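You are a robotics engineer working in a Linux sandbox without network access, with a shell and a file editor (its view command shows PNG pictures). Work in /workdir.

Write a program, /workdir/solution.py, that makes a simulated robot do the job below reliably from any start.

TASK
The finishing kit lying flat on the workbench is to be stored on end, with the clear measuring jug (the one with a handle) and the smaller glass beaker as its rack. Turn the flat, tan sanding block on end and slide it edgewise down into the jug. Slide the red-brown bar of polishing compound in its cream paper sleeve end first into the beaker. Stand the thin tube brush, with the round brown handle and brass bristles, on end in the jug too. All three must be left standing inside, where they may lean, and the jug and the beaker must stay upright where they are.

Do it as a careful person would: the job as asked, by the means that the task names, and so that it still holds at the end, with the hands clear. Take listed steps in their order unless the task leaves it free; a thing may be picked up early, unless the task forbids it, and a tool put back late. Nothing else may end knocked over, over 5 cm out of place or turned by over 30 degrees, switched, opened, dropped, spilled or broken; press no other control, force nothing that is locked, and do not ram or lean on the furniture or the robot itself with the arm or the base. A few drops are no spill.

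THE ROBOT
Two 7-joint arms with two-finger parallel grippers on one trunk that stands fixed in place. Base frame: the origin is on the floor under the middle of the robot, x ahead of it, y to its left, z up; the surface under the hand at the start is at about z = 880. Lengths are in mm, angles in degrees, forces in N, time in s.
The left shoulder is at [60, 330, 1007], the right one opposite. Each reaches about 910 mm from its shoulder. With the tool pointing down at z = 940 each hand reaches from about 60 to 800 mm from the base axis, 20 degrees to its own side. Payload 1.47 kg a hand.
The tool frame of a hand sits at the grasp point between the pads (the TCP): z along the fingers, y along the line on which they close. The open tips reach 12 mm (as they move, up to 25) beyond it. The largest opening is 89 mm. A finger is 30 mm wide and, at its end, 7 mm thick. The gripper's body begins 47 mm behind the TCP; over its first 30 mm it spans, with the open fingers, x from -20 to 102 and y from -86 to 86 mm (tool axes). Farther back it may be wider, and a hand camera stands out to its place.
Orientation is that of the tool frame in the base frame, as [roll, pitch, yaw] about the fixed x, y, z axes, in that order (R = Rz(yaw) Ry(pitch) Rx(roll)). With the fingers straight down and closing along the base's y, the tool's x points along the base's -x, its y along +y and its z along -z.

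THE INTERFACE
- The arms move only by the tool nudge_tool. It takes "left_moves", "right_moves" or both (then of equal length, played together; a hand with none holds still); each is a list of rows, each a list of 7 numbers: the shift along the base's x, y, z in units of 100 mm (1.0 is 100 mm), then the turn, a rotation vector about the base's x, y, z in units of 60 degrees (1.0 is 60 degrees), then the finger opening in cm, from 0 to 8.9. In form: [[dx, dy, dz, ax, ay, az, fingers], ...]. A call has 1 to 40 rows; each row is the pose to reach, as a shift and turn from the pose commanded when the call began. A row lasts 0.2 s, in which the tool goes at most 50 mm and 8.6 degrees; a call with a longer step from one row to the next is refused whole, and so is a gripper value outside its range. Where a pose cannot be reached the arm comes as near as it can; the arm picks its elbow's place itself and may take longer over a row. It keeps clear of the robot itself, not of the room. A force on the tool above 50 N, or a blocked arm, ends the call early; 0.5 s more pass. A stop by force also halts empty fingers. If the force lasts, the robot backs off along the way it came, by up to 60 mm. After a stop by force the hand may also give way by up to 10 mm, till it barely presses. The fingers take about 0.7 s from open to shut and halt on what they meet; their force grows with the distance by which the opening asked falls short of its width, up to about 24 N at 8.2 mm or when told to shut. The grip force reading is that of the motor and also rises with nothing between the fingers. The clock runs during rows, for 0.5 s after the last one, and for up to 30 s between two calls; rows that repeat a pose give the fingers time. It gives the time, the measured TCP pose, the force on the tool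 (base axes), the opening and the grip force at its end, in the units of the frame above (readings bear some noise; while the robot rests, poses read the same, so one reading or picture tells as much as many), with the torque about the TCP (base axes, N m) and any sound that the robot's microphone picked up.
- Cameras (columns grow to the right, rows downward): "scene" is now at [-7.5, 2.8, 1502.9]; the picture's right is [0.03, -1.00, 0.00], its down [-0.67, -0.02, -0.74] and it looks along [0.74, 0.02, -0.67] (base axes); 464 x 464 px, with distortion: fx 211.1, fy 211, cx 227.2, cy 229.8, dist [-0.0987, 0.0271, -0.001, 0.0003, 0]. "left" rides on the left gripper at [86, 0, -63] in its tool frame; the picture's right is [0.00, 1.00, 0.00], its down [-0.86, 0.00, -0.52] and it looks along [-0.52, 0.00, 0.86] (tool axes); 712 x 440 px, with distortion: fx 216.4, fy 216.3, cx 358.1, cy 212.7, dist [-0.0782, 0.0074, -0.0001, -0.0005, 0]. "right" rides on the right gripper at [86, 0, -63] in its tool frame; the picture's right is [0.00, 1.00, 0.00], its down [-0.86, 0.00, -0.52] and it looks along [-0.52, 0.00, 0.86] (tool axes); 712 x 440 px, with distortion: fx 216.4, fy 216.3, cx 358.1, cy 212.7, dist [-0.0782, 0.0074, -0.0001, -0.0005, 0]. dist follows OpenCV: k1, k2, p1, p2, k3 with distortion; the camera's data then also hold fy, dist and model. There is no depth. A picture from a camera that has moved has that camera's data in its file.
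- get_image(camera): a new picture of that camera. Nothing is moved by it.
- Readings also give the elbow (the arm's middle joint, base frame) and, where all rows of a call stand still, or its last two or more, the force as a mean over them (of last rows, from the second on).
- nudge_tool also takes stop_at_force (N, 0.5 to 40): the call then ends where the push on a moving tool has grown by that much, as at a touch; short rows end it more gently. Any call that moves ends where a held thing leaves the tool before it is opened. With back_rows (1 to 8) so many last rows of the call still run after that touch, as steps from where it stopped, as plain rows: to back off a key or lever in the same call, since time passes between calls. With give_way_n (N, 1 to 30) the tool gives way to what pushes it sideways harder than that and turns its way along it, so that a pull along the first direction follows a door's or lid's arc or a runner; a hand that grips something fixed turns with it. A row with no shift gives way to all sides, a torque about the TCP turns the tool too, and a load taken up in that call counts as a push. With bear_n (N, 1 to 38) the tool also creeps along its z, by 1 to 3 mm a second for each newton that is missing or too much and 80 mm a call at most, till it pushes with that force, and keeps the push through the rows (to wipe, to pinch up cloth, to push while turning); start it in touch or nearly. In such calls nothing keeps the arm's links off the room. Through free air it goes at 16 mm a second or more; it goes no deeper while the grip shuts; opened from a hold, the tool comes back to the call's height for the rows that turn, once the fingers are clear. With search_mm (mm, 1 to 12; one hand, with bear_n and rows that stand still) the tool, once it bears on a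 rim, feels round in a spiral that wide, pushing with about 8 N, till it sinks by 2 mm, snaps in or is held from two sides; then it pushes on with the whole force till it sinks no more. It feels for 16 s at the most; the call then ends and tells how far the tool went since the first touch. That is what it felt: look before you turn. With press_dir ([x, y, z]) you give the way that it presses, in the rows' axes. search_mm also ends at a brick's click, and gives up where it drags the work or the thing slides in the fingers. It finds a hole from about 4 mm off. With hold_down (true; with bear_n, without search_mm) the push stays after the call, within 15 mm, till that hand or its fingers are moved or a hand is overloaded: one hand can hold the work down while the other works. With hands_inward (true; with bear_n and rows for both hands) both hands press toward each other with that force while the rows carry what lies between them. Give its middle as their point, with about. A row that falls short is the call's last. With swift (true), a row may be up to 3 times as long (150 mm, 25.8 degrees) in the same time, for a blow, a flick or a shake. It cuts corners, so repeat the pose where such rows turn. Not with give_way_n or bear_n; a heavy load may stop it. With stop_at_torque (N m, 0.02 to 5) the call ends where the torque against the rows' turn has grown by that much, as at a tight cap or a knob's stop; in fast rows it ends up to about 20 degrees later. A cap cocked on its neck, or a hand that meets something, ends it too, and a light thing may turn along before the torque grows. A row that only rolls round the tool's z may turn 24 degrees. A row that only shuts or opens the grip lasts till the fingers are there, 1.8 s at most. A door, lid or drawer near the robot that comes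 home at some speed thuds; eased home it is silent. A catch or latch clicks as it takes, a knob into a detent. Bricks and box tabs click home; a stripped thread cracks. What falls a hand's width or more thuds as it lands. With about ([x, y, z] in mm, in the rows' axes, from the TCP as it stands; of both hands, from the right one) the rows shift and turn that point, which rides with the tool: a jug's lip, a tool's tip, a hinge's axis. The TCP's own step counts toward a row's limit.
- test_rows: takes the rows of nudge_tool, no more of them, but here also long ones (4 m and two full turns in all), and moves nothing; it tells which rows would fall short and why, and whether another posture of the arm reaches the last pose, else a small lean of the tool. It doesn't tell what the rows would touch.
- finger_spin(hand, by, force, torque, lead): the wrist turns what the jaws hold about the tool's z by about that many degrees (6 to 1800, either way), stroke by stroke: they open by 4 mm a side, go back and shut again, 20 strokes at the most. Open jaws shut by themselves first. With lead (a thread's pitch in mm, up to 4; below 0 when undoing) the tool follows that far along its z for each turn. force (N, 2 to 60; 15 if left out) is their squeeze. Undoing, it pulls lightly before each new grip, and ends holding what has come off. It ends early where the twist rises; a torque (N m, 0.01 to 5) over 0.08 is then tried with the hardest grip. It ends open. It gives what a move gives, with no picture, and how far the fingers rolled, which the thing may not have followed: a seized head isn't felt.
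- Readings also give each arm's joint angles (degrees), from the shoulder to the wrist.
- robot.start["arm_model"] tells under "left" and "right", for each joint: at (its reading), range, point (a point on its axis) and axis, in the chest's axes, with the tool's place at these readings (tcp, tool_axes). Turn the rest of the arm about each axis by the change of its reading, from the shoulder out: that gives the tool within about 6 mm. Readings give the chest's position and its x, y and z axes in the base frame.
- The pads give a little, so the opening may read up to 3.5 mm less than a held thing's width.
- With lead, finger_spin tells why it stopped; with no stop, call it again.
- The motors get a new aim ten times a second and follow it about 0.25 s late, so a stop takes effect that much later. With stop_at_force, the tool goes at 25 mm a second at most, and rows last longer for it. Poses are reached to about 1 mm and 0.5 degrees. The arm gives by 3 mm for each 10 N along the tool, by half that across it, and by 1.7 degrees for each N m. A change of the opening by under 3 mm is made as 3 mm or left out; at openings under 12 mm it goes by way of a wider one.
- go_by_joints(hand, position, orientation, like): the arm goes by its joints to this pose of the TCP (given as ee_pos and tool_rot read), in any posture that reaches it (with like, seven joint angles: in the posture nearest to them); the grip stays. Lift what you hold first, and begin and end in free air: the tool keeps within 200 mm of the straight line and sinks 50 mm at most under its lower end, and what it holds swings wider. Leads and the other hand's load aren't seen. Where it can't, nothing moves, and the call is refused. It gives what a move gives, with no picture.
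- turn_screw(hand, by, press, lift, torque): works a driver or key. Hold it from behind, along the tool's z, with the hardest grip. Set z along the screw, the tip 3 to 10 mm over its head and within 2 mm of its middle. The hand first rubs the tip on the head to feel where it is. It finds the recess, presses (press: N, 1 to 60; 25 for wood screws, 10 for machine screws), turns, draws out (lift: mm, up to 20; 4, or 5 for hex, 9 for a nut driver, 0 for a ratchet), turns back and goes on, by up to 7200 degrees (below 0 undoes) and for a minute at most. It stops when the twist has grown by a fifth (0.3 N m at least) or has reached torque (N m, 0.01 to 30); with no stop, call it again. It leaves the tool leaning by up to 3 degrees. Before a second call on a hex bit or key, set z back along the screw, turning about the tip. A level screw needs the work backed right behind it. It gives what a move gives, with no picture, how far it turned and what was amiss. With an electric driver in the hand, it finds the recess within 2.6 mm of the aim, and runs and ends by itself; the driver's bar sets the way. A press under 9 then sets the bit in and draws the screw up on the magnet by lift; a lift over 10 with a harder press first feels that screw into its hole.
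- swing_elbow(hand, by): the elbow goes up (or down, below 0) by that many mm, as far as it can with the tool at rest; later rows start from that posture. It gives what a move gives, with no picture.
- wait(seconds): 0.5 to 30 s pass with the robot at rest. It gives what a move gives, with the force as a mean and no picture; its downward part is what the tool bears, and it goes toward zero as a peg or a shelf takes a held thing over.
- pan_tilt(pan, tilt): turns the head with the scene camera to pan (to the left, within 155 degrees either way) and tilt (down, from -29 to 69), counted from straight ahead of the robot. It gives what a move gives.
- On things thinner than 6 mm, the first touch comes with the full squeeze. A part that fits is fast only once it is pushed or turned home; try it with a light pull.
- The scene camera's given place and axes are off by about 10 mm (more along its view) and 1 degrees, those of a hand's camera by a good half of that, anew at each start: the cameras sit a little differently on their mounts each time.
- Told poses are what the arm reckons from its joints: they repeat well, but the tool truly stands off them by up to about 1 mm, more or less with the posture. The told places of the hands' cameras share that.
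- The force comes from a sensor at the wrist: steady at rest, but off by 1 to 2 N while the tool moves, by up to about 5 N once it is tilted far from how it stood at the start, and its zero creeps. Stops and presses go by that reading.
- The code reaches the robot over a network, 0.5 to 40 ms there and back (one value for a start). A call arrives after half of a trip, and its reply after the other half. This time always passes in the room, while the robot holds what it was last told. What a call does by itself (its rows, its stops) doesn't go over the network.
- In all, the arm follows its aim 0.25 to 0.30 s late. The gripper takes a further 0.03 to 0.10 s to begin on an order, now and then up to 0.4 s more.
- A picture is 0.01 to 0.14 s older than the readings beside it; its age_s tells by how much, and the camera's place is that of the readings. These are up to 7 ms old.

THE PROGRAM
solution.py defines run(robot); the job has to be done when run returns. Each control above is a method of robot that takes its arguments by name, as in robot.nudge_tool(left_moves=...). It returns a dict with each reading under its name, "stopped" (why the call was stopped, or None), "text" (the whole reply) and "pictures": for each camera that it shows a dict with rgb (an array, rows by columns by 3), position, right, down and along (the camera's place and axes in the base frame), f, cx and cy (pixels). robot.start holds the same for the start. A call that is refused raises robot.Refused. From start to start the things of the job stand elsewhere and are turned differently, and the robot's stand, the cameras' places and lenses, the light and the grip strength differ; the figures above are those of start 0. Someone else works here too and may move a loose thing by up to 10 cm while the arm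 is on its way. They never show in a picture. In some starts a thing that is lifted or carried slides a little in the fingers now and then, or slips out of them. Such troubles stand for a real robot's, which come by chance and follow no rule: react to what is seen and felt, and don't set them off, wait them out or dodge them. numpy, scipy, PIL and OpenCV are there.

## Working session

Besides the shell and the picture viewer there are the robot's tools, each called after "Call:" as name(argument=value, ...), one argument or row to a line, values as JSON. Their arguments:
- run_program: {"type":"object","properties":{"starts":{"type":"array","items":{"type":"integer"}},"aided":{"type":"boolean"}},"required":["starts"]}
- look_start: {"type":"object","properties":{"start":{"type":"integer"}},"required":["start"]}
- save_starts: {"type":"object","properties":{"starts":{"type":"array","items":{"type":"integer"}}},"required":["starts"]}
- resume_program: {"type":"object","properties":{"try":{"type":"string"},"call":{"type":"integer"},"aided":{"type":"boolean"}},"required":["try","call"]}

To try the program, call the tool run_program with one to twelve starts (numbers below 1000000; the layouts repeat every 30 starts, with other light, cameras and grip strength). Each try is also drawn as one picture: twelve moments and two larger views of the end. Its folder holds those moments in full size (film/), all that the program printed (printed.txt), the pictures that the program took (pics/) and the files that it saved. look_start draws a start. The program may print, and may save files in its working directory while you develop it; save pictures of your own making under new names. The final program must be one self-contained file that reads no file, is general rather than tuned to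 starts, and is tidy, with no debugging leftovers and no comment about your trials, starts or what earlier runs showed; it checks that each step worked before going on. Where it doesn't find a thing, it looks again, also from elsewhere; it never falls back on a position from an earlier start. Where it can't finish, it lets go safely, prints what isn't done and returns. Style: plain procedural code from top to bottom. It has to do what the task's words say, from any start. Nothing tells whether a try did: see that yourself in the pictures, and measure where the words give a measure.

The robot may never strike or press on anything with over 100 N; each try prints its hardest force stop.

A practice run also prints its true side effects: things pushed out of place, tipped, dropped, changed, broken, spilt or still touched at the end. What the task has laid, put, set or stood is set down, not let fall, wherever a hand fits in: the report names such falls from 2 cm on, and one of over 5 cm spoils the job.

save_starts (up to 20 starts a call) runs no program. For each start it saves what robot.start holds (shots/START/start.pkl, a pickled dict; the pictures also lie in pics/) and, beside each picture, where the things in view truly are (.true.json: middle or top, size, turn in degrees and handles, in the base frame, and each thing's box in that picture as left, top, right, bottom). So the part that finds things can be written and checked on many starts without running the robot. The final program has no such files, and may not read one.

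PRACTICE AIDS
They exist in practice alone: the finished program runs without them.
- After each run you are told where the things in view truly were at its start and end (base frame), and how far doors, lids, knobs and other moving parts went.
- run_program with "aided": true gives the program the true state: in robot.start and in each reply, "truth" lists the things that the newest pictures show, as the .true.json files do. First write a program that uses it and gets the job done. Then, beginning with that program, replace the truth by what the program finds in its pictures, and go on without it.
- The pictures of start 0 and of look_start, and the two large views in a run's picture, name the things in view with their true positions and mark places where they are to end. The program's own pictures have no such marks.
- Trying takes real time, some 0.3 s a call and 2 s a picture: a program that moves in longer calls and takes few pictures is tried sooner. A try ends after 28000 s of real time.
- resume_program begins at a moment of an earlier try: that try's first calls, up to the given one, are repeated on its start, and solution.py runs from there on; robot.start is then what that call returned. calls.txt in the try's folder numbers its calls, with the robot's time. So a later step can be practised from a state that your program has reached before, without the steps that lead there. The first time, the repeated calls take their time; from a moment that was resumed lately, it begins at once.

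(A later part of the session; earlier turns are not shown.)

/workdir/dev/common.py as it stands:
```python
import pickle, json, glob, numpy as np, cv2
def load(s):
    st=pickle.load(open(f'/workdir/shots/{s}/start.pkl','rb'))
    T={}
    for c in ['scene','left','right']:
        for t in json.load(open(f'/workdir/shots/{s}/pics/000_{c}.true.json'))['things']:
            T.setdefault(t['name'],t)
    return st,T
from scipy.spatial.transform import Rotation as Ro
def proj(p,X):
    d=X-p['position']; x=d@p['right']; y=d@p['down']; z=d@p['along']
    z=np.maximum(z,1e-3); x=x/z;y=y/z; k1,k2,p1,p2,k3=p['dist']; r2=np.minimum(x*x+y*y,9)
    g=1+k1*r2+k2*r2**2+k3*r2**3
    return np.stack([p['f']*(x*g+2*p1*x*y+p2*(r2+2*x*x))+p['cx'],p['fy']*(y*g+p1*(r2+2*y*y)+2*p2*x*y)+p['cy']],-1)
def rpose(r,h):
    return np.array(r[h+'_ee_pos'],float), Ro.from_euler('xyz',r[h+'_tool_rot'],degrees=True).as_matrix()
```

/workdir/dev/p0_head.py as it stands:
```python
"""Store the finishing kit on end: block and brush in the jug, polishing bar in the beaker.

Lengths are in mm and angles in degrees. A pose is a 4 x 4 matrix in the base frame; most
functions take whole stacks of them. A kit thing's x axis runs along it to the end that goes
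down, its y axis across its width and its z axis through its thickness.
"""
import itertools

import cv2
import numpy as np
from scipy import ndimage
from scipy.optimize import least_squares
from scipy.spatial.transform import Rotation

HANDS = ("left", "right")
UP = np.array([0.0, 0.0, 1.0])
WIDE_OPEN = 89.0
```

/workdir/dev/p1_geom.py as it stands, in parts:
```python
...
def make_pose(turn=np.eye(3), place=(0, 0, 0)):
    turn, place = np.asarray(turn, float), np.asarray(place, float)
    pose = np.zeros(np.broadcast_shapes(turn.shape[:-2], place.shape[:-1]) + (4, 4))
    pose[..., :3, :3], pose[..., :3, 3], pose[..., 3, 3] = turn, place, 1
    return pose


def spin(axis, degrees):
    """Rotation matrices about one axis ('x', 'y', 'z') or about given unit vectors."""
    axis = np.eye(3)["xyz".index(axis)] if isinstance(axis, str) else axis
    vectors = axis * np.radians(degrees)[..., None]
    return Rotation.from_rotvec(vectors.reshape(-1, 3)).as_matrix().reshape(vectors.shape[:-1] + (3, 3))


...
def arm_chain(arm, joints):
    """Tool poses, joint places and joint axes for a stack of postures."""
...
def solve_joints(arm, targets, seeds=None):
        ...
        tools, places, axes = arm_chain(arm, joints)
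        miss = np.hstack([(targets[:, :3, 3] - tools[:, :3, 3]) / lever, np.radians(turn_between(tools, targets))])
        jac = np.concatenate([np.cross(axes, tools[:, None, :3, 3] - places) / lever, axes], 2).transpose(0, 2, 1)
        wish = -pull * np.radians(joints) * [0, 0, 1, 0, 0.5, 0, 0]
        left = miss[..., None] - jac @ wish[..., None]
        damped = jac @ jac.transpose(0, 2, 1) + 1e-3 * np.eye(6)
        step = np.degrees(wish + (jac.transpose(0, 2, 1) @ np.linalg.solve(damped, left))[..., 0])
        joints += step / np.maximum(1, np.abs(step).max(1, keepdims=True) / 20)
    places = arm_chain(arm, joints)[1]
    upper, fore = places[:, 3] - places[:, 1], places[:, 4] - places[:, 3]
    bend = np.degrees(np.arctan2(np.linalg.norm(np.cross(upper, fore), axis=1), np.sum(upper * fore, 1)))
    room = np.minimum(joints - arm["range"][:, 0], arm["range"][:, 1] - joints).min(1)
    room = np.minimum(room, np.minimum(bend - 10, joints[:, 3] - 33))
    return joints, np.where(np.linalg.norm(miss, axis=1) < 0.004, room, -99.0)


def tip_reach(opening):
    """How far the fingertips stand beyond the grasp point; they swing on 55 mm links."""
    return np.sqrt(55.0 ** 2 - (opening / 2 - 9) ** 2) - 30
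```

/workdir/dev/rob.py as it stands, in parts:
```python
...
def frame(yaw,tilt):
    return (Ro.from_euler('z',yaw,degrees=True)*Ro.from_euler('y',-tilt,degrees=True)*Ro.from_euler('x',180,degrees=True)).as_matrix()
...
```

Call:
run_program(
  starts=[1,2,7,8,9,11,12,13,16,17,18,28],
)

```text
start 1: the program ran to its end; ended at 16 s after 19 calls; force stops 0; side effects: none; picture: runs/005_start1/film.png
truly, at the start (base frame, mm): sanding block middle [563.0, -231.0, 895.0], turned -81.0 degrees; jug top [712.0, -210.0, 884.0], turned -65.0 degrees; bar of polishing compound middle [549.0, 335.0, 893.0], turned 61.0 degrees; beaker top [733.0, 249.0, 884.0], turned -56.0 degrees; brass tube brush middle [558.0, -15.0, 887.0], turned 106.0 degrees; bristles of the tube brush middle [538.0, 48.0, 889.0], slid to -0.0 (shut 0.0, open 3.0); bristles of the tube brush middle [542.0, 49.0, 889.0], slid to -0.0 (shut 0.0, open 3.0); measuring jug middle [718.0, -223.0, 952.0], turned -65.0 degrees
truly, at the end (base frame, mm): sanding block middle [563.0, -231.0, 895.0], turned -81.0 degrees; jug top [712.0, -210.0, 884.0], turned -65.0 degrees; bar of polishing compound middle [549.0, 335.0, 893.0], turned 61.0 degrees; beaker top [733.0, 249.0, 884.0], turned -56.0 degrees; brass tube brush middle [558.0, -15.0, 887.0], turned 106.0 degrees; measuring jug middle [718.0, -223.0, 952.0], turned -65.0 degrees; lab beaker middle [732.0, 250.0, 927.0], turned -56.0 degrees; clamp ram middle [840.0, -380.0, 1050.0], slid to 0.0 (shut 0.0, open 32.0); bristles of the tube brush middle [538.0, 48.0, 889.0], slid to -0.0 (shut 0.0, open 3.0); bristles of the tube brush middle [542.0, 49.0, 889.0], slid to -0.0 (shut 0.0, open 3.0); bristles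 of the tube brush middle [538.0, 48.0, 885.0], slid to -0.0 (shut 0.0, open 3.0); clamp lever middle [860.0, -358.0, 1090.0], turned to 0.0 degrees (shut 0.0, open 90.0); steel parts tray middle [640.0, -630.0, 891.0], turned -86.0 degrees; hand pump middle [830.0, -480.0, 1003.0], slid to -0.0 (shut 0.0, open 40.0)
truly, parts that move: bristles of the tube brush slides from 0 (shut) to 3 (open) mm: -0 at the start, -0 to -0 on the way, -0 at the end; clamp ram slides from 0 (shut) to 32 (open) mm: 0 at the start, 0 to 0 on the way, 0 at the end; clamp lever turns from 0 (shut) to 90 (open) degrees: 0 at the start, 0 to 0 on the way, 0 at the end; sealing pad slides from 0 (shut) to 13 (open) mm: -0 at the start, -0 to -0 on the way, -0 at the end; hand pump slides from 0 (shut) to 40 (open) mm: -0 at the start, -0 to -0 on the way, -0 at the end; vent button slides from 0 (shut) to 4 (open) mm: -0 at the start, -0 to -0 on the way, -0 at the end; gauge needle turns from 0 (shut) to 275 (open) degrees: -0 at the start, -0 to -0 on the way, -0 at the end

start 2: the program ran to its end; ended at 15 s after 19 calls; force stops 0; side effects: none; picture: runs/005_start2/film.png
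truly, at the start (base frame, mm): sanding block middle [670.0, -280.0, 895.0], turned 154.0 degrees; jug top [690.0, -100.0, 884.0], turned -90.0 degrees; bar of polishing compound middle [550.0, 442.0, 893.0], turned 98.0 degrees; beaker top [643.0, 321.0, 884.0], turned 147.0 degrees; brass tube brush middle [641.0, 152.0, 887.0], turned -112.0 degrees; measuring jug middle [690.0, -115.0, 952.0], turned -90.0 degrees; bristles of the tube brush middle [614.0, 92.0, 889.0], slid to -0.0 (shut 0.0, open 3.0); bristles of the tube brush middle [618.0, 90.0, 889.0], slid to -0.0 (shut 0.0, open 3.0); lab beaker middle [645.0, 320.0, 927.0], turned 147.0 degrees; burner tube middle [806.0, -26.0, 886.0], turned 74.0 degrees; threaded pipe nipple middle [763.0, 109.0, 886.0], turned -79.0 degrees; threaded pipe nipple middle [770.0, 98.0, 886.0], turned -80.0 degrees; clamp lever middle [810.0, -308.0, 1090.0], turned to 0.0 degrees (shut 0.0, open 90.0); clamp ram middle [790.0, -330.0, 1050.0], slid to 0.0 (shut 0.0, open 32.0); threaded pipe nipple middle [760.0, 122.0, 886.0], turned -80.0 degrees; burner tube middle [812.0, -11.0, 886.0], turned -95.0 degrees
truly, at the end (base frame, mm): sanding block middle [670.0, -280.0, 895.0], turned 154.0 degrees; jug top [690.0, -100.0, 884.0], turned -90.0 degrees; bar of polishing compound middle [550.0, 442.0, 893.0], turned 98.0 degrees; beaker top [643.0, 321.0, 884.0], turned 147.0 degrees; brass tube brush middle [641.0, 152.0, 887.0], turned -112.0 degrees; lab beaker middle [645.0, 320.0, 927.0], turned 147.0 degrees; clamp ram middle [790.0, -330.0, 1050.0], slid to 0.0 (shut 0.0, open 32.0); clamp lever middle [810.0, -308.0, 1090.0], turned to 0.0 degrees (shut 0.0, open 90.0); steel parts tray middle [590.0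, -580.0, 891.0], turned -86.0 degrees; hand pump middle [780.0, -430.0, 1003.0], slid to -0.0 (shut 0.0, open 40.0); sealing pad middle [790.0, -330.0, 983.0], slid to -0.0 (shut 0.0, open 13.0); measuring jug middle [690.0, -115.0, 952.0], turned -90.0 degrees; vent button middle [770.0, -385.0, 912.0], slid to -0.0 (shut 0.0, open 4.0); bristles of the tube brush middle [614.0, 92.0, 889.0], slid to -0.0 (shut 0.0, open 3.0); bristles of the tube brush middle [618.0, 90.0, 889.0], slid to -0.0 (shut 0.0, open 3.0); bristles of the tube brush middle [614.0, 92.0, 885.0], slid to -0.0 (shut 0.0, open 3.0)
truly, parts that move: bristles of the tube brush slides from 0 (shut) to 3 (open) mm: -0 at the start, -0 to -0 on the way, -0 at the end; clamp lever turns from 0 (shut) to 90 (open) degrees: 0 at the start, 0 to 0 on the way, 0 at the end; clamp ram slides from 0 (shut) to 32 (open) mm: 0 at the start, 0 to 0 on the way, 0 at the end; sealing pad slides from 0 (shut) to 13 (open) mm: -0 at the start, -0 to -0 on the way, -0 at the end; hand pump slides from 0 (shut) to 40 (open) mm: -0 at the start, -0 to -0 on the way, -0 at the end; vent button slides from 0 (shut) to 4 (open) mm: -0 at the start, -0 to -0 on the way, -0 at the end; gauge needle turns from 0 (shut) to 275 (open) degrees: -0 at the start, -0 to -0 on the way, -0 at the end
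right posture off 4.711250875017509

start 7: the program ran to its end; ended at 17 s after 19 calls; force stops 0; side effects: none; picture: runs/005_start7/film.png
truly, at the start (base frame, mm): sanding block middle [575.0, 121.0, 895.0], turned 99.0 degrees; jug top [637.0, -85.0, 884.0], turned 103.0 degrees; bar of polishing compound middle [555.0, 490.0, 893.0], turned 44.0 degrees; beaker top [558.0, 321.0, 884.0], turned -142.0 degrees; brass tube brush middle [659.0, 189.0, 887.0], turned 76.0 degrees; lab beaker middle [559.0, 322.0, 927.0], turned -142.0 degrees; measuring jug middle [634.0, -71.0, 952.0], turned 103.0 degrees; threaded pipe nipple middle [788.0, 197.0, 886.0], turned -77.0 degrees
truly, at the end (base frame, mm): sanding block middle [575.0, 121.0, 895.0], turned 99.0 degrees; jug top [637.0, -85.0, 884.0], turned 103.0 degrees; bar of polishing compound middle [555.0, 490.0, 893.0], turned 44.0 degrees; beaker top [558.0, 321.0, 884.0], turned -142.0 degrees; brass tube brush middle [659.0, 189.0, 887.0], turned 76.0 degrees; lab beaker middle [559.0, 322.0, 927.0], turned -142.0 degrees; bristles of the tube brush middle [672.0, 254.0, 889.0], slid to -0.0 (shut 0.0, open 3.0); bristles of the tube brush middle [676.0, 253.0, 889.0], slid to -0.0 (shut 0.0, open 3.0); bristles of the tube brush middle [672.0, 254.0, 885.0], slid to -0.0 (shut 0.0, open 3.0); measuring jug middle [634.0, -71.0, 952.0], turned 103.0 degrees; steel parts tray middle [640.0, -580.0, 891.0], turned -86.0 degrees; clamp ram middle [840.0, -330.0, 1050.0], slid to 0.0 (shut 0.0, open 32.0); hand pump middle [830.0, -430.0, 1003.0], slid to -0.0 (shut 0.0, open 40.0); clamp lever middle [860.0, -308.0, 1090.0], turned to 0.0 degrees (shut 0.0, open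 90.0)
truly, parts that move: clamp ram slides from 0 (shut) to 32 (open) mm: 0 at the start, 0 to 0 on the way, 0 at the end; clamp lever turns from 0 (shut) to 90 (open) degrees: 0 at the start, 0 to 0 on the way, 0 at the end; sealing pad slides from 0 (shut) to 13 (open) mm: -0 at the start, -0 to -0 on the way, -0 at the end; bristles of the tube brush slides from 0 (shut) to 3 (open) mm: -0 at the start, -0 to -0 on the way, -0 at the end; hand pump slides from 0 (shut) to 40 (open) mm: -0 at the start, -0 to -0 on the way, -0 at the end; vent button slides from 0 (shut) to 4 (open) mm: -0 at the start, -0 to -0 on the way, -0 at the end; gauge needle turns from 0 (shut) to 275 (open) degrees: -0 at the start, -0 to -0 on the way, -0 at the end

start 8: the program ran to its end; ended at 19 s after 19 calls; force stops 0; side effects: none; picture: runs/005_start8/film.png
truly, at the start (base frame, mm): sanding block middle [571.0, -371.0, 895.0], turned -148.0 degrees; jug top [645.0, -197.0, 884.0], turned -12.0 degrees; bar of polishing compound middle [592.0, 318.0, 893.0], turned -59.0 degrees; beaker top [664.0, 187.0, 884.0], turned -112.0 degrees; brass tube brush middle [530.0, 12.0, 887.0], turned -24.0 degrees; steel parts tray middle [590.0, -680.0, 891.0], turned -86.0 degrees; lab beaker middle [665.0, 189.0, 927.0], turned -112.0 degrees; bristles of the tube brush middle [591.0, -12.0, 889.0], slid to -0.0 (shut 0.0, open 3.0); bristles of the tube brush middle [589.0, -16.0, 889.0], slid to -0.0 (shut 0.0, open 3.0); bristles of the tube brush middle [589.0, -16.0, 885.0], slid to -0.0 (shut 0.0, open 3.0); lid of the wax tin middle [730.0, -620.0, 900.0], turned -90.0 degrees; tin of wax middle [730.0, -620.0, 891.0], turned -90.0 degrees
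truly, at the end (base frame, mm): sanding block middle [571.0, -371.0, 895.0], turned -148.0 degrees; jug top [645.0, -197.0, 884.0], turned -12.0 degrees; bar of polishing compound middle [592.0, 318.0, 893.0], turned -59.0 degrees; beaker top [664.0, 187.0, 884.0], turned -112.0 degrees; brass tube brush middle [530.0, 12.0, 887.0], turned -24.0 degrees; measuring jug middle [659.0, -200.0, 952.0], turned -12.0 degrees; lab beaker middle [665.0, 189.0, 927.0], turned -112.0 degrees; clamp ram middle [790.0, -430.0, 1050.0], slid to 0.0 (shut 0.0, open 32.0); clamp lever middle [810.0, -408.0, 1090.0], turned to 0.0 degrees (shut 0.0, open 90.0); sealing pad middle [790.0, -430.0, 983.0], slid to -0.0 (shut 0.0, open 13.0); hand pump middle [780.0, -530.0, 1003.0], slid to -0.0 (shut 0.0, open 40.0); parts scale tare button middle [504.0, 695.0, 899.0], slid to -0.0 (shut 0.0, open 2.0); wire basket middle [762.0, 480.0, 926.0], turned -90.0 degrees; vent button middle [770.0, -485.0, 912.0], slid to -0.0 (shut 0.0, open 4.0)
truly, parts that move: bristles of the tube brush slides from 0 (shut) to 3 (open) mm: -0 at the start, -0 to -0 on the way, -0 at the end; clamp lever turns from 0 (shut) to 90 (open) degrees: 0 at the start, 0 to 0 on the way, 0 at the end; clamp ram slides from 0 (shut) to 32 (open) mm: 0 at the start, 0 to 0 on the way, 0 at the end; sealing pad slides from 0 (shut) to 13 (open) mm: -0 at the start, -0 to -0 on the way, -0 at the end; hand pump slides from 0 (shut) to 40 (open) mm: -0 at the start, -0 to -0 on the way, -0 at the end; vent button slides from 0 (shut) to 4 (open) mm: -0 at the start, -0 to -0 on the way, -0 at the end; cleaner timer turns from 0 (shut) to 270 (open) degrees: 0 at the start, 0 to 0 on the way, 0 at the end; gauge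 needle turns from 0 (shut) to 275 (open) degrees: -0 at the start, -0 to -0 on the way, -0 at the end
right posture off 2.8815077444308415

start 9: the program ran to its end; ended at 18 s after 19 calls; force stops 0; side effects: none; picture: runs/005_start9/film.png
truly, at the start (base frame, mm): sanding block middle [675.0, -332.0, 895.0], turned 136.0 degrees; jug top [677.0, -122.0, 884.0], turned -85.0 degrees; bar of polishing compound middle [502.0, 280.0, 893.0], turned 101.0 degrees; beaker top [663.0, 247.0, 884.0], turned 148.0 degrees; brass tube brush middle [594.0, 21.0, 887.0], turned -178.0 degrees; bristles of the tube brush middle [528.0, 21.0, 889.0], slid to -0.0 (shut 0.0, open 3.0); bristles of the tube brush middle [529.0, 17.0, 889.0], slid to -0.0 (shut 0.0, open 3.0); bristles of the tube brush middle [529.0, 17.0, 885.0], slid to -0.0 (shut 0.0, open 3.0); steel parts tray middle [590.0, -630.0, 891.0], turned -86.0 degrees; lab beaker middle [665.0, 246.0, 927.0], turned 148.0 degrees
truly, at the end (base frame, mm): sanding block middle [675.0, -332.0, 895.0], turned 136.0 degrees; jug top [677.0, -122.0, 884.0], turned -85.0 degrees; bar of polishing compound middle [502.0, 280.0, 893.0], turned 101.0 degrees; beaker top [663.0, 247.0, 884.0], turned 148.0 degrees; brass tube brush middle [594.0, 21.0, 887.0], turned -178.0 degrees; lab beaker middle [665.0, 246.0, 927.0], turned 148.0 degrees; clamp ram middle [790.0, -380.0, 1050.0], slid to 0.0 (shut 0.0, open 32.0); clamp lever middle [810.0, -358.0, 1090.0], turned to 0.0 degrees (shut 0.0, open 90.0); measuring jug middle [678.0, -137.0, 952.0], turned -85.0 degrees; hand pump middle [780.0, -480.0, 1003.0], slid to -0.0 (shut 0.0, open 40.0); sealing pad middle [790.0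, -380.0, 983.0], slid to -0.0 (shut 0.0, open 13.0); steel parts tray middle [590.0, -630.0, 891.0], turned -86.0 degrees; vent button middle [770.0, -435.0, 912.0], slid to -0.0 (shut 0.0, open 4.0)
truly, parts that move: bristles of the tube brush slides from 0 (shut) to 3 (open) mm: -0 at the start, -0 to -0 on the way, -0 at the end; clamp lever turns from 0 (shut) to 90 (open) degrees: 0 at the start, 0 to 0 on the way, 0 at the end; clamp ram slides from 0 (shut) to 32 (open) mm: 0 at the start, 0 to 0 on the way, 0 at the end; sealing pad slides from 0 (shut) to 13 (open) mm: -0 at the start, -0 to -0 on the way, -0 at the end; hand pump slides from 0 (shut) to 40 (open) mm: -0 at the start, -0 to -0 on the way, -0 at the end; vent button slides from 0 (shut) to 4 (open) mm: -0 at the start, -0 to -0 on the way, -0 at the end; cleaner timer turns from 0 (shut) to 270 (open) degrees: 0 at the start, 0 to 0 on the way, 0 at the end; gauge needle turns from 0 (shut) to 275 (open) degrees: -0 at the start, -0 to -0 on the way, -0 at the end
right posture off 3.0850499534232476

start 11: the program ran to its end; ended at 15 s after 19 calls; force stops 0; side effects: none; picture: runs/005_start11/film.png
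truly, at the start (base frame, mm): sanding block middle [480.0, -149.0, 895.0], turned 17.0 degrees; jug top [648.0, -304.0, 884.0], turned -97.0 degrees; bar of polishing compound middle [510.0, 402.0, 893.0], turned -105.0 degrees; brass tube brush middle [615.0, 146.0, 887.0], turned -109.0 degrees; lab beaker middle [463.0, 76.0, 927.0], turned -19.0 degrees; bristles of the tube brush middle [592.0, 85.0, 889.0], slid to -0.0 (shut 0.0, open 3.0); bristles of the tube brush middle [592.0, 85.0, 885.0], slid to -0.0 (shut 0.0, open 3.0); bristles of the tube brush middle [596.0, 83.0, 889.0], slid to -0.0 (shut 0.0, open 3.0); measuring jug middle [646.0, -319.0, 952.0], turned -97.0 degrees; threaded pipe nipple middle [688.0, 148.0, 886.0], turned -77.0 degrees; threaded pipe nipple middle [693.0, 136.0, 886.0], turned -77.0 degrees; threaded pipe nipple middle [699.0, 124.0, 886.0], turned -77.0 degrees; threaded pipe nipple middle [702.0, 110.0, 886.0], turned -81.0 degrees; threaded pipe nipple middle [703.0, 97.0, 886.0], turned -81.0 degrees; threaded pipe nipple middle [709.0, 85.0, 886.0], turned -79.0 degrees
truly, at the end (base frame, mm): sanding block middle [480.0, -149.0, 895.0], turned 17.0 degrees; jug top [648.0, -304.0, 884.0], turned -97.0 degrees; bar of polishing compound middle [510.0, 402.0, 893.0], turned -105.0 degrees; beaker top [465.0, 75.0, 884.0], turned -19.0 degrees; brass tube brush middle [615.0, 146.0, 887.0], turned -109.0 degrees; measuring jug middle [646.0, -319.0, 952.0], turned -97.0 degrees; clamp ram middle [740.0, -380.0, 1050.0], slid to 0.0 (shut 0.0, open 32.0); clamp lever middle [760.0, -358.0, 1090.0], turned to 0.0 degrees (shut 0.0, open 90.0); sealing pad middle [740.0, -380.0, 983.0], slid to -0.0 (shut 0.0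, open 13.0); hand pump middle [730.0, -480.0, 1003.0], slid to -0.0 (shut 0.0, open 40.0); lab beaker middle [463.0, 76.0, 927.0], turned -19.0 degrees; vent button middle [720.0, -435.0, 912.0], slid to -0.0 (shut 0.0, open 4.0); steel parts tray middle [540.0, -630.0, 891.0], turned -86.0 degrees; lid of the wax tin middle [680.0, -570.0, 900.0], turned -90.0 degrees; gauge needle middle [798.0, -458.0, 983.0], turned to -0.0 degrees (shut 0.0, open 275.0); wire basket middle [712.0, 530.0, 926.0], turned -90.0 degrees
truly, parts that move: bristles of the tube brush slides from 0 (shut) to 3 (open) mm: -0 at the start, -0 to -0 on the way, -0 at the end; clamp lever turns from 0 (shut) to 90 (open) degrees: 0 at the start, 0 to 0 on the way, 0 at the end; clamp ram slides from 0 (shut) to 32 (open) mm: 0 at the start, 0 to 0 on the way, 0 at the end; sealing pad slides from 0 (shut) to 13 (open) mm: -0 at the start, -0 to -0 on the way, -0 at the end; hand pump slides from 0 (shut) to 40 (open) mm: -0 at the start, -0 to -0 on the way, -0 at the end; vent button slides from 0 (shut) to 4 (open) mm: -0 at the start, -0 to -0 on the way, -0 at the end; cleaner timer turns from 0 (shut) to 270 (open) degrees: 0 at the start, 0 to 0 on the way, 0 at the end; gauge needle turns from 0 (shut) to 275 (open) degrees: -0 at the start, -0 to -0 on the way, -0 at the end

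start 12: the program ran to its end; ended at 15 s after 19 calls; force stops 0; side effects: none; picture: runs/005_start12/film.png
truly, at the start (base frame, mm): sanding block middle [513.0, -311.0, 895.0], turned -135.0 degrees; jug top [674.0, -193.0, 884.0], turned -90.0 degrees; bar of polishing compound middle [508.0, -4.0, 893.0], turned 3.0 degrees; beaker top [552.0, 158.0, 884.0], turned 93.0 degrees; brass tube brush middle [561.0, 95.0, 887.0], turned -180.0 degrees; bristles of the tube brush middle [495.0, 97.0, 889.0], slid to -0.0 (shut 0.0, open 3.0); bristles of the tube brush middle [495.0, 92.0, 889.0], slid to -0.0 (shut 0.0, open 3.0); bristles of the tube brush middle [495.0, 92.0, 885.0], slid to -0.0 (shut 0.0, open 3.0); lab beaker middle [552.0, 156.0, 927.0], turned 93.0 degrees; measuring jug middle [674.0, -208.0, 952.0], turned -90.0 degrees; threaded pipe nipple middle [738.0, 147.0, 886.0], turned -77.0 degrees; threaded pipe nipple middle [743.0, 135.0, 886.0], turned -77.0 degrees; threaded pipe nipple middle [749.0, 124.0, 886.0], turned -77.0 degrees; threaded pipe nipple middle [752.0, 110.0, 886.0], turned -81.0 degrees; threaded pipe nipple middle [753.0, 97.0, 886.0], turned -81.0 degrees
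truly, at the end (base frame, mm): sanding block middle [513.0, -311.0, 895.0], turned -135.0 degrees; jug top [674.0, -193.0, 884.0], turned -90.0 degrees; bar of polishing compound middle [508.0, -4.0, 893.0], turned 3.0 degrees; beaker top [552.0, 158.0, 884.0], turned 93.0 degrees; brass tube brush middle [561.0, 95.0, 887.0], turned -180.0 degrees; lab beaker middle [552.0, 156.0, 927.0], turned 93.0 degrees; measuring jug middle [674.0, -208.0, 952.0], turned -90.0 degrees; clamp ram middle [790.0, -380.0, 1050.0], slid to 0.0 (shut 0.0, open 32.0); clamp lever middle [810.0, -358.0, 1090.0], turned to 0.0 degrees (shut 0.0, open 90.0); bristles of the tube brush middle [495.0, 97.0, 889.0], slid to -0.0 (shut 0.0, open 3.0); bristles of the tube brush middle [495.0, 92.0, 889.0], slid to -0.0 (shut 0.0, open 3.0); bristles of the tube brush middle [495.0, 92.0, 885.0], slid to -0.0 (shut 0.0, open 3.0); hand pump middle [780.0, -480.0, 1003.0], slid to -0.0 (shut 0.0, open 40.0); sealing pad middle [790.0, -380.0, 983.0], slid to -0.0 (shut 0.0, open 13.0); steel parts tray middle [590.0, -630.0, 891.0], turned -86.0 degrees; vent button middle [770.0, -435.0, 912.0], slid to -0.0 (shut 0.0, open 4.0)
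truly, parts that move: bristles of the tube brush slides from 0 (shut) to 3 (open) mm: -0 at the start, -0 to -0 on the way, -0 at the end; sealing pad slides from 0 (shut) to 13 (open) mm: -0 at the start, -0 to -0 on the way, -0 at the end; hand pump slides from 0 (shut) to 40 (open) mm: -0 at the start, -0 to -0 on the way, -0 at the end; clamp lever turns from 0 (shut) to 90 (open) degrees: 0 at the start, 0 to 0 on the way, 0 at the end; clamp ram slides from 0 (shut) to 32 (open) mm: 0 at the start, 0 to 0 on the way, 0 at the end; vent button slides from 0 (shut) to 4 (open) mm: -0 at the start, -0 to -0 on the way, -0 at the end; cleaner timer turns from 0 (shut) to 270 (open) degrees: 0 at the start, 0 to 0 on the way, 0 at the end; gauge needle turns from 0 (shut) to 275 (open) degrees: -0 at the start, -0 to -0 on the way, -0 at the end

start 13: the program ran to its end; ended at 15 s after 19 calls; force stops 0; side effects: none; picture: runs/005_start13/film.png
truly, at the start (base frame, mm): sanding block middle [598.0, -26.0, 895.0], turned -3.0 degrees; jug top [562.0, -187.0, 884.0], turned -12.0 degrees; bar of polishing compound middle [538.0, 332.0, 893.0], turned 48.0 degrees; brass tube brush middle [617.0, 158.0, 887.0], turned 91.0 degrees; lab beaker middle [500.0, 88.0, 927.0], turned 22.0 degrees; measuring jug middle [576.0, -190.0, 952.0], turned -12.0 degrees; bristles of the tube brush middle [614.0, 224.0, 889.0], slid to -0.0 (shut 0.0, open 3.0)
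truly, at the end (base frame, mm): sanding block middle [598.0, -26.0, 895.0], turned -3.0 degrees; jug top [562.0, -187.0, 884.0], turned -12.0 degrees; bar of polishing compound middle [538.0, 332.0, 893.0], turned 48.0 degrees; beaker top [502.0, 89.0, 884.0], turned 22.0 degrees; brass tube brush middle [617.0, 158.0, 887.0], turned 91.0 degrees; measuring jug middle [576.0, -190.0, 952.0], turned -12.0 degrees; bristles of the tube brush middle [614.0, 224.0, 889.0], slid to -0.0 (shut 0.0, open 3.0); bristles of the tube brush middle [618.0, 224.0, 889.0], slid to -0.0 (shut 0.0, open 3.0); lab beaker middle [500.0, 88.0, 927.0], turned 22.0 degrees; clamp ram middle [790.0, -380.0, 1050.0], slid to 0.0 (shut 0.0, open 32.0); clamp lever middle [810.0, -358.0, 1090.0], turned to 0.0 degrees (shut 0.0, open 90.0); hand pump middle [780.0, -480.0, 1003.0], slid to -0.0 (shut 0.0, open 40.0); sealing pad middle [790.0, -380.0, 983.0], slid to -0.0 (shut 0.0, open 13.0); steel parts tray middle [590.0, -630.0, 891.0], turned -86.0 degrees; vent button middle [770.0, -435.0, 912.0], slid to -0.0 (shut 0.0, open 4.0)
truly, parts that move: bristles of the tube brush slides from 0 (shut) to 3 (open) mm: -0 at the start, -0 to -0 on the way, -0 at the end; clamp lever turns from 0 (shut) to 90 (open) degrees: 0 at the start, 0 to 0 on the way, 0 at the end; clamp ram slides from 0 (shut) to 32 (open) mm: 0 at the start, 0 to 0 on the way, 0 at the end; sealing pad slides from 0 (shut) to 13 (open) mm: -0 at the start, -0 to -0 on the way, -0 at the end; hand pump slides from 0 (shut) to 40 (open) mm: -0 at the start, -0 to -0 on the way, -0 at the end; vent button slides from 0 (shut) to 4 (open) mm: -0 at the start, -0 to -0 on the way, -0 at the end; cleaner timer turns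 from 0 (shut) to 270 (open) degrees: 0 at the start, 0 to 0 on the way, 0 at the end; gauge needle turns from 0 (shut) to 275 (open) degrees: -0 at the start, -0 to -0 on the way, -0 at the end

start 16: the program ran to its end; ended at 16 s after 19 calls; force stops 0; side effects: none; picture: runs/005_start16/film.png
truly, at the start (base frame, mm): sanding block middle [567.0, -141.0, 895.0], turned 115.0 degrees; jug top [730.0, -186.0, 884.0], turned 98.0 degrees; bar of polishing compound middle [545.0, 225.0, 893.0], turned -32.0 degrees; beaker top [721.0, 119.0, 884.0], turned -4.0 degrees; brass tube brush middle [561.0, 115.0, 887.0], turned 153.0 degrees; bristles of the tube brush middle [502.0, 143.0, 889.0], slid to -0.0 (shut 0.0, open 3.0); bristles of the tube brush middle [503.0, 147.0, 889.0], slid to -0.0 (shut 0.0, open 3.0); bristles of the tube brush middle [502.0, 143.0, 885.0], slid to -0.0 (shut 0.0, open 3.0); lab beaker middle [719.0, 119.0, 927.0], turned -4.0 degrees; measuring jug middle [728.0, -172.0, 952.0], turned 98.0 degrees
truly, at the end (base frame, mm): sanding block middle [567.0, -141.0, 895.0], turned 115.0 degrees; jug top [730.0, -186.0, 884.0], turned 98.0 degrees; bar of polishing compound middle [545.0, 225.0, 893.0], turned -32.0 degrees; beaker top [721.0, 119.0, 884.0], turned -4.0 degrees; brass tube brush middle [561.0, 115.0, 887.0], turned 153.0 degrees; bristles of the tube brush middle [503.0, 147.0, 889.0], slid to -0.0 (shut 0.0, open 3.0); bristles of the tube brush middle [502.0, 143.0, 889.0], slid to -0.0 (shut 0.0, open 3.0); bristles of the tube brush middle [502.0, 143.0, 885.0], slid to -0.0 (shut 0.0, open 3.0); measuring jug middle [728.0, -172.0, 952.0], turned 98.0 degrees; steel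 parts tray middle [640.0, -580.0, 891.0], turned -86.0 degrees; clamp ram middle [840.0, -330.0, 1050.0], slid to 0.0 (shut 0.0, open 32.0); hand pump middle [830.0, -430.0, 1003.0], slid to -0.0 (shut 0.0, open 40.0); clamp lever middle [860.0, -308.0, 1090.0], turned to 0.0 degrees (shut 0.0, open 90.0)
truly, parts that move: bristles of the tube brush slides from 0 (shut) to 3 (open) mm: -0 at the start, -0 to -0 on the way, -0 at the end; clamp ram slides from 0 (shut) to 32 (open) mm: 0 at the start, 0 to 0 on the way, 0 at the end; clamp lever turns from 0 (shut) to 90 (open) degrees: 0 at the start, 0 to 0 on the way, 0 at the end; sealing pad slides from 0 (shut) to 13 (open) mm: -0 at the start, -0 to -0 on the way, -0 at the end; hand pump slides from 0 (shut) to 40 (open) mm: -0 at the start, -0 to -0 on the way, -0 at the end; vent button slides from 0 (shut) to 4 (open) mm: -0 at the start, -0 to -0 on the way, -0 at the end; gauge needle turns from 0 (shut) to 275 (open) degrees: -0 at the start, -0 to -0 on the way, -0 at the end

start 17: the program ran to its end; ended at 15 s after 19 calls; force stops 0; side effects: none; picture: runs/005_start17/film.png
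truly, at the start (base frame, mm): sanding block middle [580.0, -292.0, 895.0], turned 150.0 degrees; jug top [740.0, -150.0, 884.0], turned -90.0 degrees; bar of polishing compound middle [654.0, 208.0, 893.0], turned -94.0 degrees; beaker top [740.0, 200.0, 884.0], turned -90.0 degrees; brass tube brush middle [585.0, 69.0, 887.0], turned 154.0 degrees; bristles of the tube brush middle [527.0, 100.0, 889.0], slid to -0.0 (shut 0.0, open 3.0); bristles of the tube brush middle [525.0, 96.0, 889.0], slid to -0.0 (shut 0.0, open 3.0); bristles of the tube brush middle [525.0, 96.0, 885.0], slid to -0.0 (shut 0.0, open 3.0); lab beaker middle [740.0, 202.0, 927.0], turned -90.0 degrees
truly, at the end (base frame, mm): sanding block middle [580.0, -292.0, 895.0], turned 150.0 degrees; jug top [740.0, -150.0, 884.0], turned -90.0 degrees; bar of polishing compound middle [654.0, 208.0, 893.0], turned -94.0 degrees; beaker top [740.0, 200.0, 884.0], turned -90.0 degrees; brass tube brush middle [585.0, 69.0, 887.0], turned 154.0 degrees; bristles of the tube brush middle [527.0, 100.0, 889.0], slid to -0.0 (shut 0.0, open 3.0); bristles of the tube brush middle [525.0, 96.0, 889.0], slid to -0.0 (shut 0.0, open 3.0); bristles of the tube brush middle [525.0, 96.0, 885.0], slid to -0.0 (shut 0.0, open 3.0); clamp ram middle [840.0, -380.0, 1050.0], slid to 0.0 (shut 0.0, open 32.0); lab beaker middle [740.0, 202.0, 927.0], turned -90.0 degrees; measuring jug middle [740.0, -165.0, 952.0], turned -90.0 degrees; clamp lever middle [860.0, -358.0, 1090.0], turned to 0.0 degrees (shut 0.0, open 90.0); steel parts tray middle [640.0, -630.0, 891.0], turned -86.0 degrees; hand pump middle [830.0, -480.0, 1003.0], slid to -0.0 (shut 0.0, open 40.0)
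truly, parts that move: bristles of the tube brush slides from 0 (shut) to 3 (open) mm: -0 at the start, -0 to -0 on the way, -0 at the end; clamp ram slides from 0 (shut) to 32 (open) mm: 0 at the start, 0 to 0 on the way, 0 at the end; clamp lever turns from 0 (shut) to 90 (open) degrees: 0 at the start, 0 to 0 on the way, 0 at the end; sealing pad slides from 0 (shut) to 13 (open) mm: -0 at the start, -0 to -0 on the way, -0 at the end; hand pump slides from 0 (shut) to 40 (open) mm: -0 at the start, -0 to -0 on the way, -0 at the end; vent button slides from 0 (shut) to 4 (open) mm: -0 at the start, -0 to -0 on the way, -0 at the end; gauge needle turns from 0 (shut) to 275 (open) degrees: -0 at the start, -0 to -0 on the way, -0 at the end

start 18: the program ran to its end; ended at 15 s after 19 calls; force stops 0; side effects: none; picture: runs/005_start18/film.png
truly, at the start (base frame, mm): sanding block middle [496.0, -350.0, 895.0], turned 54.0 degrees; jug top [674.0, -324.0, 884.0], turned 80.0 degrees; bar of polishing compound middle [641.0, 359.0, 893.0], turned -121.0 degrees; beaker top [637.0, 131.0, 884.0], turned 36.0 degrees; brass tube brush middle [593.0, -23.0, 887.0], turned 54.0 degrees; lab beaker middle [636.0, 130.0, 927.0], turned 36.0 degrees; bristles of the tube brush middle [630.0, 31.0, 889.0], slid to -0.0 (shut 0.0, open 3.0); bristles of the tube brush middle [634.0, 29.0, 889.0], slid to -0.0 (shut 0.0, open 3.0); measuring jug middle [676.0, -310.0, 952.0], turned 80.0 degrees; threaded pipe nipple middle [738.0, 97.0, 886.0], turned -77.0 degrees; threaded pipe nipple middle [743.0, 85.0, 886.0], turned -77.0 degrees; threaded pipe nipple middle [749.0, 74.0, 886.0], turned -77.0 degrees
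truly, at the end (base frame, mm): sanding block middle [496.0, -350.0, 895.0], turned 54.0 degrees; jug top [674.0, -324.0, 884.0], turned 80.0 degrees; bar of polishing compound middle [641.0, 359.0, 893.0], turned -121.0 degrees; beaker top [637.0, 131.0, 884.0], turned 36.0 degrees; brass tube brush middle [593.0, -23.0, 887.0], turned 54.0 degrees; measuring jug middle [676.0, -310.0, 952.0], turned 80.0 degrees; clamp ram middle [790.0, -430.0, 1050.0], slid to 0.0 (shut 0.0, open 32.0); clamp lever middle [810.0, -408.0, 1090.0], turned to 0.0 degrees (shut 0.0, open 90.0); lab beaker middle [636.0, 130.0, 927.0], turned 36.0 degrees; sealing pad middle [790.0, -430.0, 983.0], slid to -0.0 (shut 0.0, open 13.0); hand pump middle [780.0, -530.0, 1003.0], slid to -0.0 (shut 0.0, open 40.0); parts scale tare button middle [504.0, 695.0, 899.0], slid to -0.0 (shut 0.0, open 2.0); wire basket middle [762.0, 480.0, 926.0], turned -90.0 degrees; vent button middle [770.0, -485.0, 912.0], slid to -0.0 (shut 0.0, open 4.0)
truly, parts that move: bristles of the tube brush slides from 0 (shut) to 3 (open) mm: -0 at the start, -0 to -0 on the way, -0 at the end; clamp lever turns from 0 (shut) to 90 (open) degrees: 0 at the start, 0 to 0 on the way, 0 at the end; clamp ram slides from 0 (shut) to 32 (open) mm: 0 at the start, 0 to 0 on the way, 0 at the end; sealing pad slides from 0 (shut) to 13 (open) mm: -0 at the start, -0 to -0 on the way, -0 at the end; hand pump slides from 0 (shut) to 40 (open) mm: -0 at the start, -0 to -0 on the way, -0 at the end; vent button slides from 0 (shut) to 4 (open) mm: -0 at the start, -0 to -0 on the way, -0 at the end; cleaner timer turns from 0 (shut) to 270 (open) degrees: 0 at the start, 0 to 0 on the way, 0 at the end; gauge needle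 turns from 0 (shut) to 275 (open) degrees: -0 at the start, -0 to -0 on the way, -0 at the end

start 28: the program ran to its end; ended at 15 s after 19 calls; force stops 0; side effects: none; picture: runs/005_start28/film.png
truly, at the start (base frame, mm): sanding block middle [491.0, -351.0, 895.0], turned 152.0 degrees; jug top [514.0, -190.0, 884.0], turned 23.0 degrees; bar of polishing compound middle [450.0, 319.0, 893.0], turned 89.0 degrees; beaker top [609.0, 232.0, 884.0], turned -78.0 degrees; brass tube brush middle [499.0, 12.0, 887.0], turned -163.0 degrees; measuring jug middle [527.0, -184.0, 952.0], turned 23.0 degrees; bristles of the tube brush middle [436.0, -5.0, 889.0], slid to -0.0 (shut 0.0, open 3.0); bristles of the tube brush middle [437.0, -9.0, 889.0], slid to -0.0 (shut 0.0, open 3.0); lab beaker middle [609.0, 234.0, 927.0], turned -78.0 degrees; threaded pipe nipple middle [688.0, 98.0, 886.0], turned -77.0 degrees; threaded pipe nipple middle [693.0, 86.0, 886.0], turned -77.0 degrees; threaded pipe nipple middle [699.0, 74.0, 886.0], turned -77.0 degrees; threaded pipe nipple middle [702.0, 60.0, 886.0], turned -81.0 degrees
truly, at the end (base frame, mm): sanding block middle [491.0, -351.0, 895.0], turned 152.0 degrees; jug top [514.0, -190.0, 884.0], turned 23.0 degrees; bar of polishing compound middle [450.0, 319.0, 893.0], turned 89.0 degrees; beaker top [609.0, 232.0, 884.0], turned -78.0 degrees; brass tube brush middle [499.0, 12.0, 887.0], turned -163.0 degrees; measuring jug middle [527.0, -184.0, 952.0], turned 23.0 degrees; lab beaker middle [609.0, 234.0, 927.0], turned -78.0 degrees; clamp ram middle [740.0, -430.0, 1050.0], slid to 0.0 (shut 0.0, open 32.0); clamp lever middle [760.0, -408.0, 1090.0],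 turned to 0.0 degrees (shut 0.0, open 90.0); sealing pad middle [740.0, -430.0, 983.0], slid to -0.0 (shut 0.0, open 13.0); hand pump middle [730.0, -530.0, 1003.0], slid to -0.0 (shut 0.0, open 40.0); vent button middle [720.0, -485.0, 912.0], slid to -0.0 (shut 0.0, open 4.0); wire basket middle [712.0, 480.0, 926.0], turned -90.0 degrees; parts scale tare button middle [454.0, 695.0, 899.0], slid to -0.0 (shut 0.0, open 2.0); gauge needle middle [798.0, -508.0, 983.0], turned to -0.0 degrees (shut 0.0, open 275.0); cleaner timer middle [793.0, 448.0, 941.0], turned to 0.0 degrees (shut 0.0, open 270.0)
truly, parts that move: bristles of the tube brush slides from 0 (shut) to 3 (open) mm: -0 at the start, -0 to -0 on the way, -0 at the end; clamp lever turns from 0 (shut) to 90 (open) degrees: 0 at the start, 0 to 0 on the way, 0 at the end; clamp ram slides from 0 (shut) to 32 (open) mm: 0 at the start, 0 to 0 on the way, 0 at the end; sealing pad slides from 0 (shut) to 13 (open) mm: -0 at the start, -0 to -0 on the way, -0 at the end; hand pump slides from 0 (shut) to 40 (open) mm: -0 at the start, -0 to -0 on the way, -0 at the end; cleaner timer turns from 0 (shut) to 270 (open) degrees: 0 at the start, 0 to 0 on the way, 0 at the end; vent button slides from 0 (shut) to 4 (open) mm: -0 at the start, -0 to -0 on the way, -0 at the end; parts scale tare button slides from 0 (shut) to 2 (open) mm: -0 at the start, -0 to -0 on the way, -0 at the end
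```

```bash
cd /workdir/dev
python3 - <<'E'
import re
s=open('p1_geom.py').read()
a=s.index("    places = arm_chain(arm, joints)[1]\n"); b=s.index("    return joints, np.where")
s=s[:a]+"""    room = np.minimum(joints - arm["range"][:, 0], arm["range"][:, 1] - joints).min(1)
    room = np.minimum(room, joints[:, 3] - ELBOW_NEARLY_STRAIGHT)
"""+s[b:]
open('p1_geom.py','w').write(s)
E
echo 'ELBOW_NEARLY_STRAIGHT = 33.0' >> p0_head.py
cat > p2_cam.py <<'E'


# ---------------------------------------------------------------- cameras

def project(view, points):
    """Pixel places of base-frame points; those far outside the lens's field land off the picture."""
    local = (points - view["pose"][:3, 3]) @ view["pose"][:3, :3]
    x, y = (local[..., i] / np.maximum(local[..., 2], 1e-3) for i in (0, 1))
    k1, k2, p1, p2, k3 = view["dist"]
    r2 = np.minimum(x * x + y * y, 9.0)
    gain = 1 + r2 * (k1 + r2 * (k2 + r2 * k3))
    column = view["f"] * (x * gain + 2 * p1 * x * y + p2 * (r2 + 2 * x * x)) + view["cx"]
    row = view["fy"] * (y * gain + p1 * (r2 + 2 * y * y) + 2 * p2 * x * y) + view["cy"]
    return np.clip(np.stack([column, row], -1), -9999, 9999).astype(np.float32)


def pixel_rays(view, pixels):
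    """Viewing directions in the camera's frame."""
    lens = np.array([[view["f"], 0, view["cx"]], [0, view["fy"], view["cy"]], [0, 0, 1]])
    flat = cv2.undistortPointsIter(np.reshape(pixels, (-1, 1, 2)).astype(float), lens, np.asarray(view["dist"], float),
                                   None, None, (cv2.TERM_CRITERIA_COUNT, 20, 0))[:, 0]
    return np.c_[flat, np.ones(len(flat))].reshape(np.shape(pixels)[:-1] + (3,))


def sample(image, pixels):
    """Interpolated values of an image, 0 outside it."""
    flat = pixels.reshape(-1, 2)
    padded = np.pad(flat, ((0, -len(flat) % 1024), (0, 0))).reshape(-1, 1024, 2)
    values = cv2.remap(image, padded, None, cv2.INTER_LINEAR)
    return values.reshape((-1,) + image.shape[2:])[:len(flat)].reshape(pixels.shape[:-1] + image.shape[2:])


def hand_boxes(opening):
    """The gripper as boxes (low corner, high corner) in the tool frame."""
    tip, side = tip_reach(opening), opening / 2
    boxes = [((-30, -53, -150), (30, 53, -47))]
    for low, high in (((-15, side, tip - 50), (15, side + 13, tip)), ((-13, 15, -95), (13, side + 40, tip - 48))):
        boxes += [(low, high), ((low[0], -high[1], low[2]), (high[0], -low[1], high[2]))]
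    return np.array(boxes, float)


def open_sight(view, tools):
    """Mask of the pixels that no gripper covers; tools holds (pose, opening) pairs."""
    height, width = view["rgb"].shape[:2]
    rays = pixel_rays(view, np.dstack(np.meshgrid(np.arange(1.5, width, 4), np.arange(1.5, height, 4))))
    covered = np.zeros(rays.shape[:2], bool)
    for tool, opening in tools:
        camera = np.linalg.inv(tool) @ view["pose"]
        ways = rays @ camera[:3, :3].T + 1e-9
        for box in hand_boxes(opening) + [[-view["doubt"]], [view["doubt"]]]:
            hits = (box[:, None, None] - camera[:3, 3]) / ways
            covered |= np.maximum(hits.min(0).max(-1), 0) < hits.max(0).min(-1)
    sight = cv2.resize((~covered).astype(np.float32), (width, height))
    return cv2.erode(sight, np.ones((5, 5)), borderValue=0)


def mount_view(view, error):
    """Put the camera where it truly sits: error holds its shift and its turn, in its own axes."""
    view["pose"] = view["told"] @ make_pose(Rotation.from_rotvec(error[3:], degrees=True).as_matrix(), error[:3])


def make_view(picture, hand, tools, error):
    view = {key: picture[key] for key in ("f", "fy", "cx", "cy", "dist")}
    axes = Rotation.from_matrix(np.transpose([picture[key] for key in ("right", "down", "along")])).as_matrix()
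    view.update(hand=hand, told=make_pose(axes, picture["position"]), rgb=picture["rgb"].astype(np.float32),
                doubt=9.0 if error is None else 3.0)
    mount_view(view, np.zeros(6) if error is None else error)
    view["sight"] = open_sight(view, tools)
    return view


def level_grid(area, step, height):
    """Points of a level plane; area is (x low, x high, y low, y high), the first index runs along x."""
    x, y = np.meshgrid(np.arange(area[0], area[1], step), np.arange(area[2], area[3], step), indexing="ij")
    return np.dstack([x, y, np.full(x.shape, height)]).astype(float)
E
cat > data.py <<'E'
import sys,pickle,glob,importlib,time
sys.path.insert(0,'/workdir/dev')
import common
src=''.join(open(f).read() for f in sorted(glob.glob('/workdir/dev/p[0-9]_*.py')))
open('/workdir/dev/built.py','w').write(src)
from built import *
np.set_printoptions(precision=1,suppress=True,linewidth=200)
SS=[1,2,7,8,9,11,12,13,16,17,18,28]
def rtool(r,h): return make_pose(Rotation.from_euler('xyz',r[h+'_tool_rot'],degrees=True).as_matrix(),r[h+'_ee_pos'])
def views_of(s):
    log,st=pickle.load(open(f'/workdir/runs/005_start{s}/log.pkl','rb'))
    return [make_view(e['pic'],e['cam'],[(rtool(e['r'],h),e['r'][h+'_opening']) for h in HANDS],None) for e in log],st
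def truth(s):
    T=common.load(s%30)[1]
    if s%30<10:
        for k,v in common.load(s%30+30)[1].items(): T.setdefault(k,v)
    return T
def show(ims,cols,name='a'):
    ims=[np.clip(i,0,255).astype(np.uint8) for i in ims]; ims=[np.dstack([i]*3) if i.ndim==2 else i for i in ims]
    ims+=[ims[0]*0]*(-len(ims)%cols)
    cv2.imwrite(f'/workdir/dev/v/{name}.png',np.vstack([np.hstack(ims[i:i+cols]) for i in range(0,len(ims),cols)])[:,:,::-1])
E
python3 - <<'E'
from data import *
o=[]
for k,s in enumerate(SS):
    V,st=views_of(s); v=V[6+k%4]
    im=v['rgb']*(0.6+0.4*v['sight'][...,None])
    o.append(cv2.resize(im,None,fx=.75,fy=.75,interpolation=cv2.INTER_AREA))
    # colour statistics
    T=truth(s); out=[]
    def col(P): 
        c=np.array([sample(v['rgb'],project(v,P)).mean(0) for v in V if sample(v['sight'],project(v,P)).min()>.5]); return np.median(c,0)
    G=level_grid((500,750,-300,400),10,880).reshape(-1,3)
    mat=np.median(np.concatenate([sample(v['rgb'],project(v,G))[sample(v['sight'],project(v,G))>.5] for v in V]),0)
    for n,ts,z in [('sanding block',[-30,0,30],910),('bar of polishing compound',[-45,-42],906),('bar of polishing compound',[42,45],906),('brass tube brush',[-60,-50,-40],893)]:
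        t=T[n]; u=spin('z',t['yaw'])[:,0]; out.append(col(np.array([np.r_[t['centre'][:2],z]+u*a for a in ts])).round())
    print(s,mat,*out)
show(o,3)
E
```

```text
1 [113.2 116.2 106.9] [237. 212. 162.] [222. 215. 192.] [150. 107.  99.] [152. 118.  84.]
2 [134.  121.  104.9] [252. 225. 176.] [227. 191. 163.] [172. 109.  98.] [187. 134. 106.]
7 [104.8 102.9  95.9] [224. 191. 145.] [174. 156. 132.] [116.  85.  78.] [109. 101.  86.]
8 [97.5 92.6 85.7] [230. 185. 124.] [203. 180. 154.] [145.  99.  92.] [124.  85.  59.]
9 [117.8 112.6  98.5] [214. 199. 171.] [208. 197. 170.] [139. 101.  85.] [131. 109.  81.]
11 [106.5 107.2 104.2] [232. 204. 160.] [190. 170. 148.] [151. 103. 101.] [159. 121.  99.]
12 [132.3 123.6 107.9] [252. 225. 167.] [244. 228. 196.] [215. 152. 126.] [183. 145. 110.]
13 [100.8 100.2  92.2] [226. 197. 147.] [197. 179. 151.] [141.  95.  84.] [134. 106.  86.]
16 [112.4 103.2  89.8] [245. 203. 147.] [200. 167. 128.] [165. 113.  99.] [144. 105.  84.]
17 [123.  115.8 101.4] [246. 216. 164.] [199. 176. 161.] [181. 131. 120.] [137. 122. 103.]
18 [91.8 86.4 74. ] [208. 169. 108.] [167. 144. 117.] [138.  93.  80.] [111.  80.  54.]
28 [123.4 119.4 108.7] [238. 207. 167.] [196. 181. 166.] [152. 109. 104.] [171. 135. 115.]
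```

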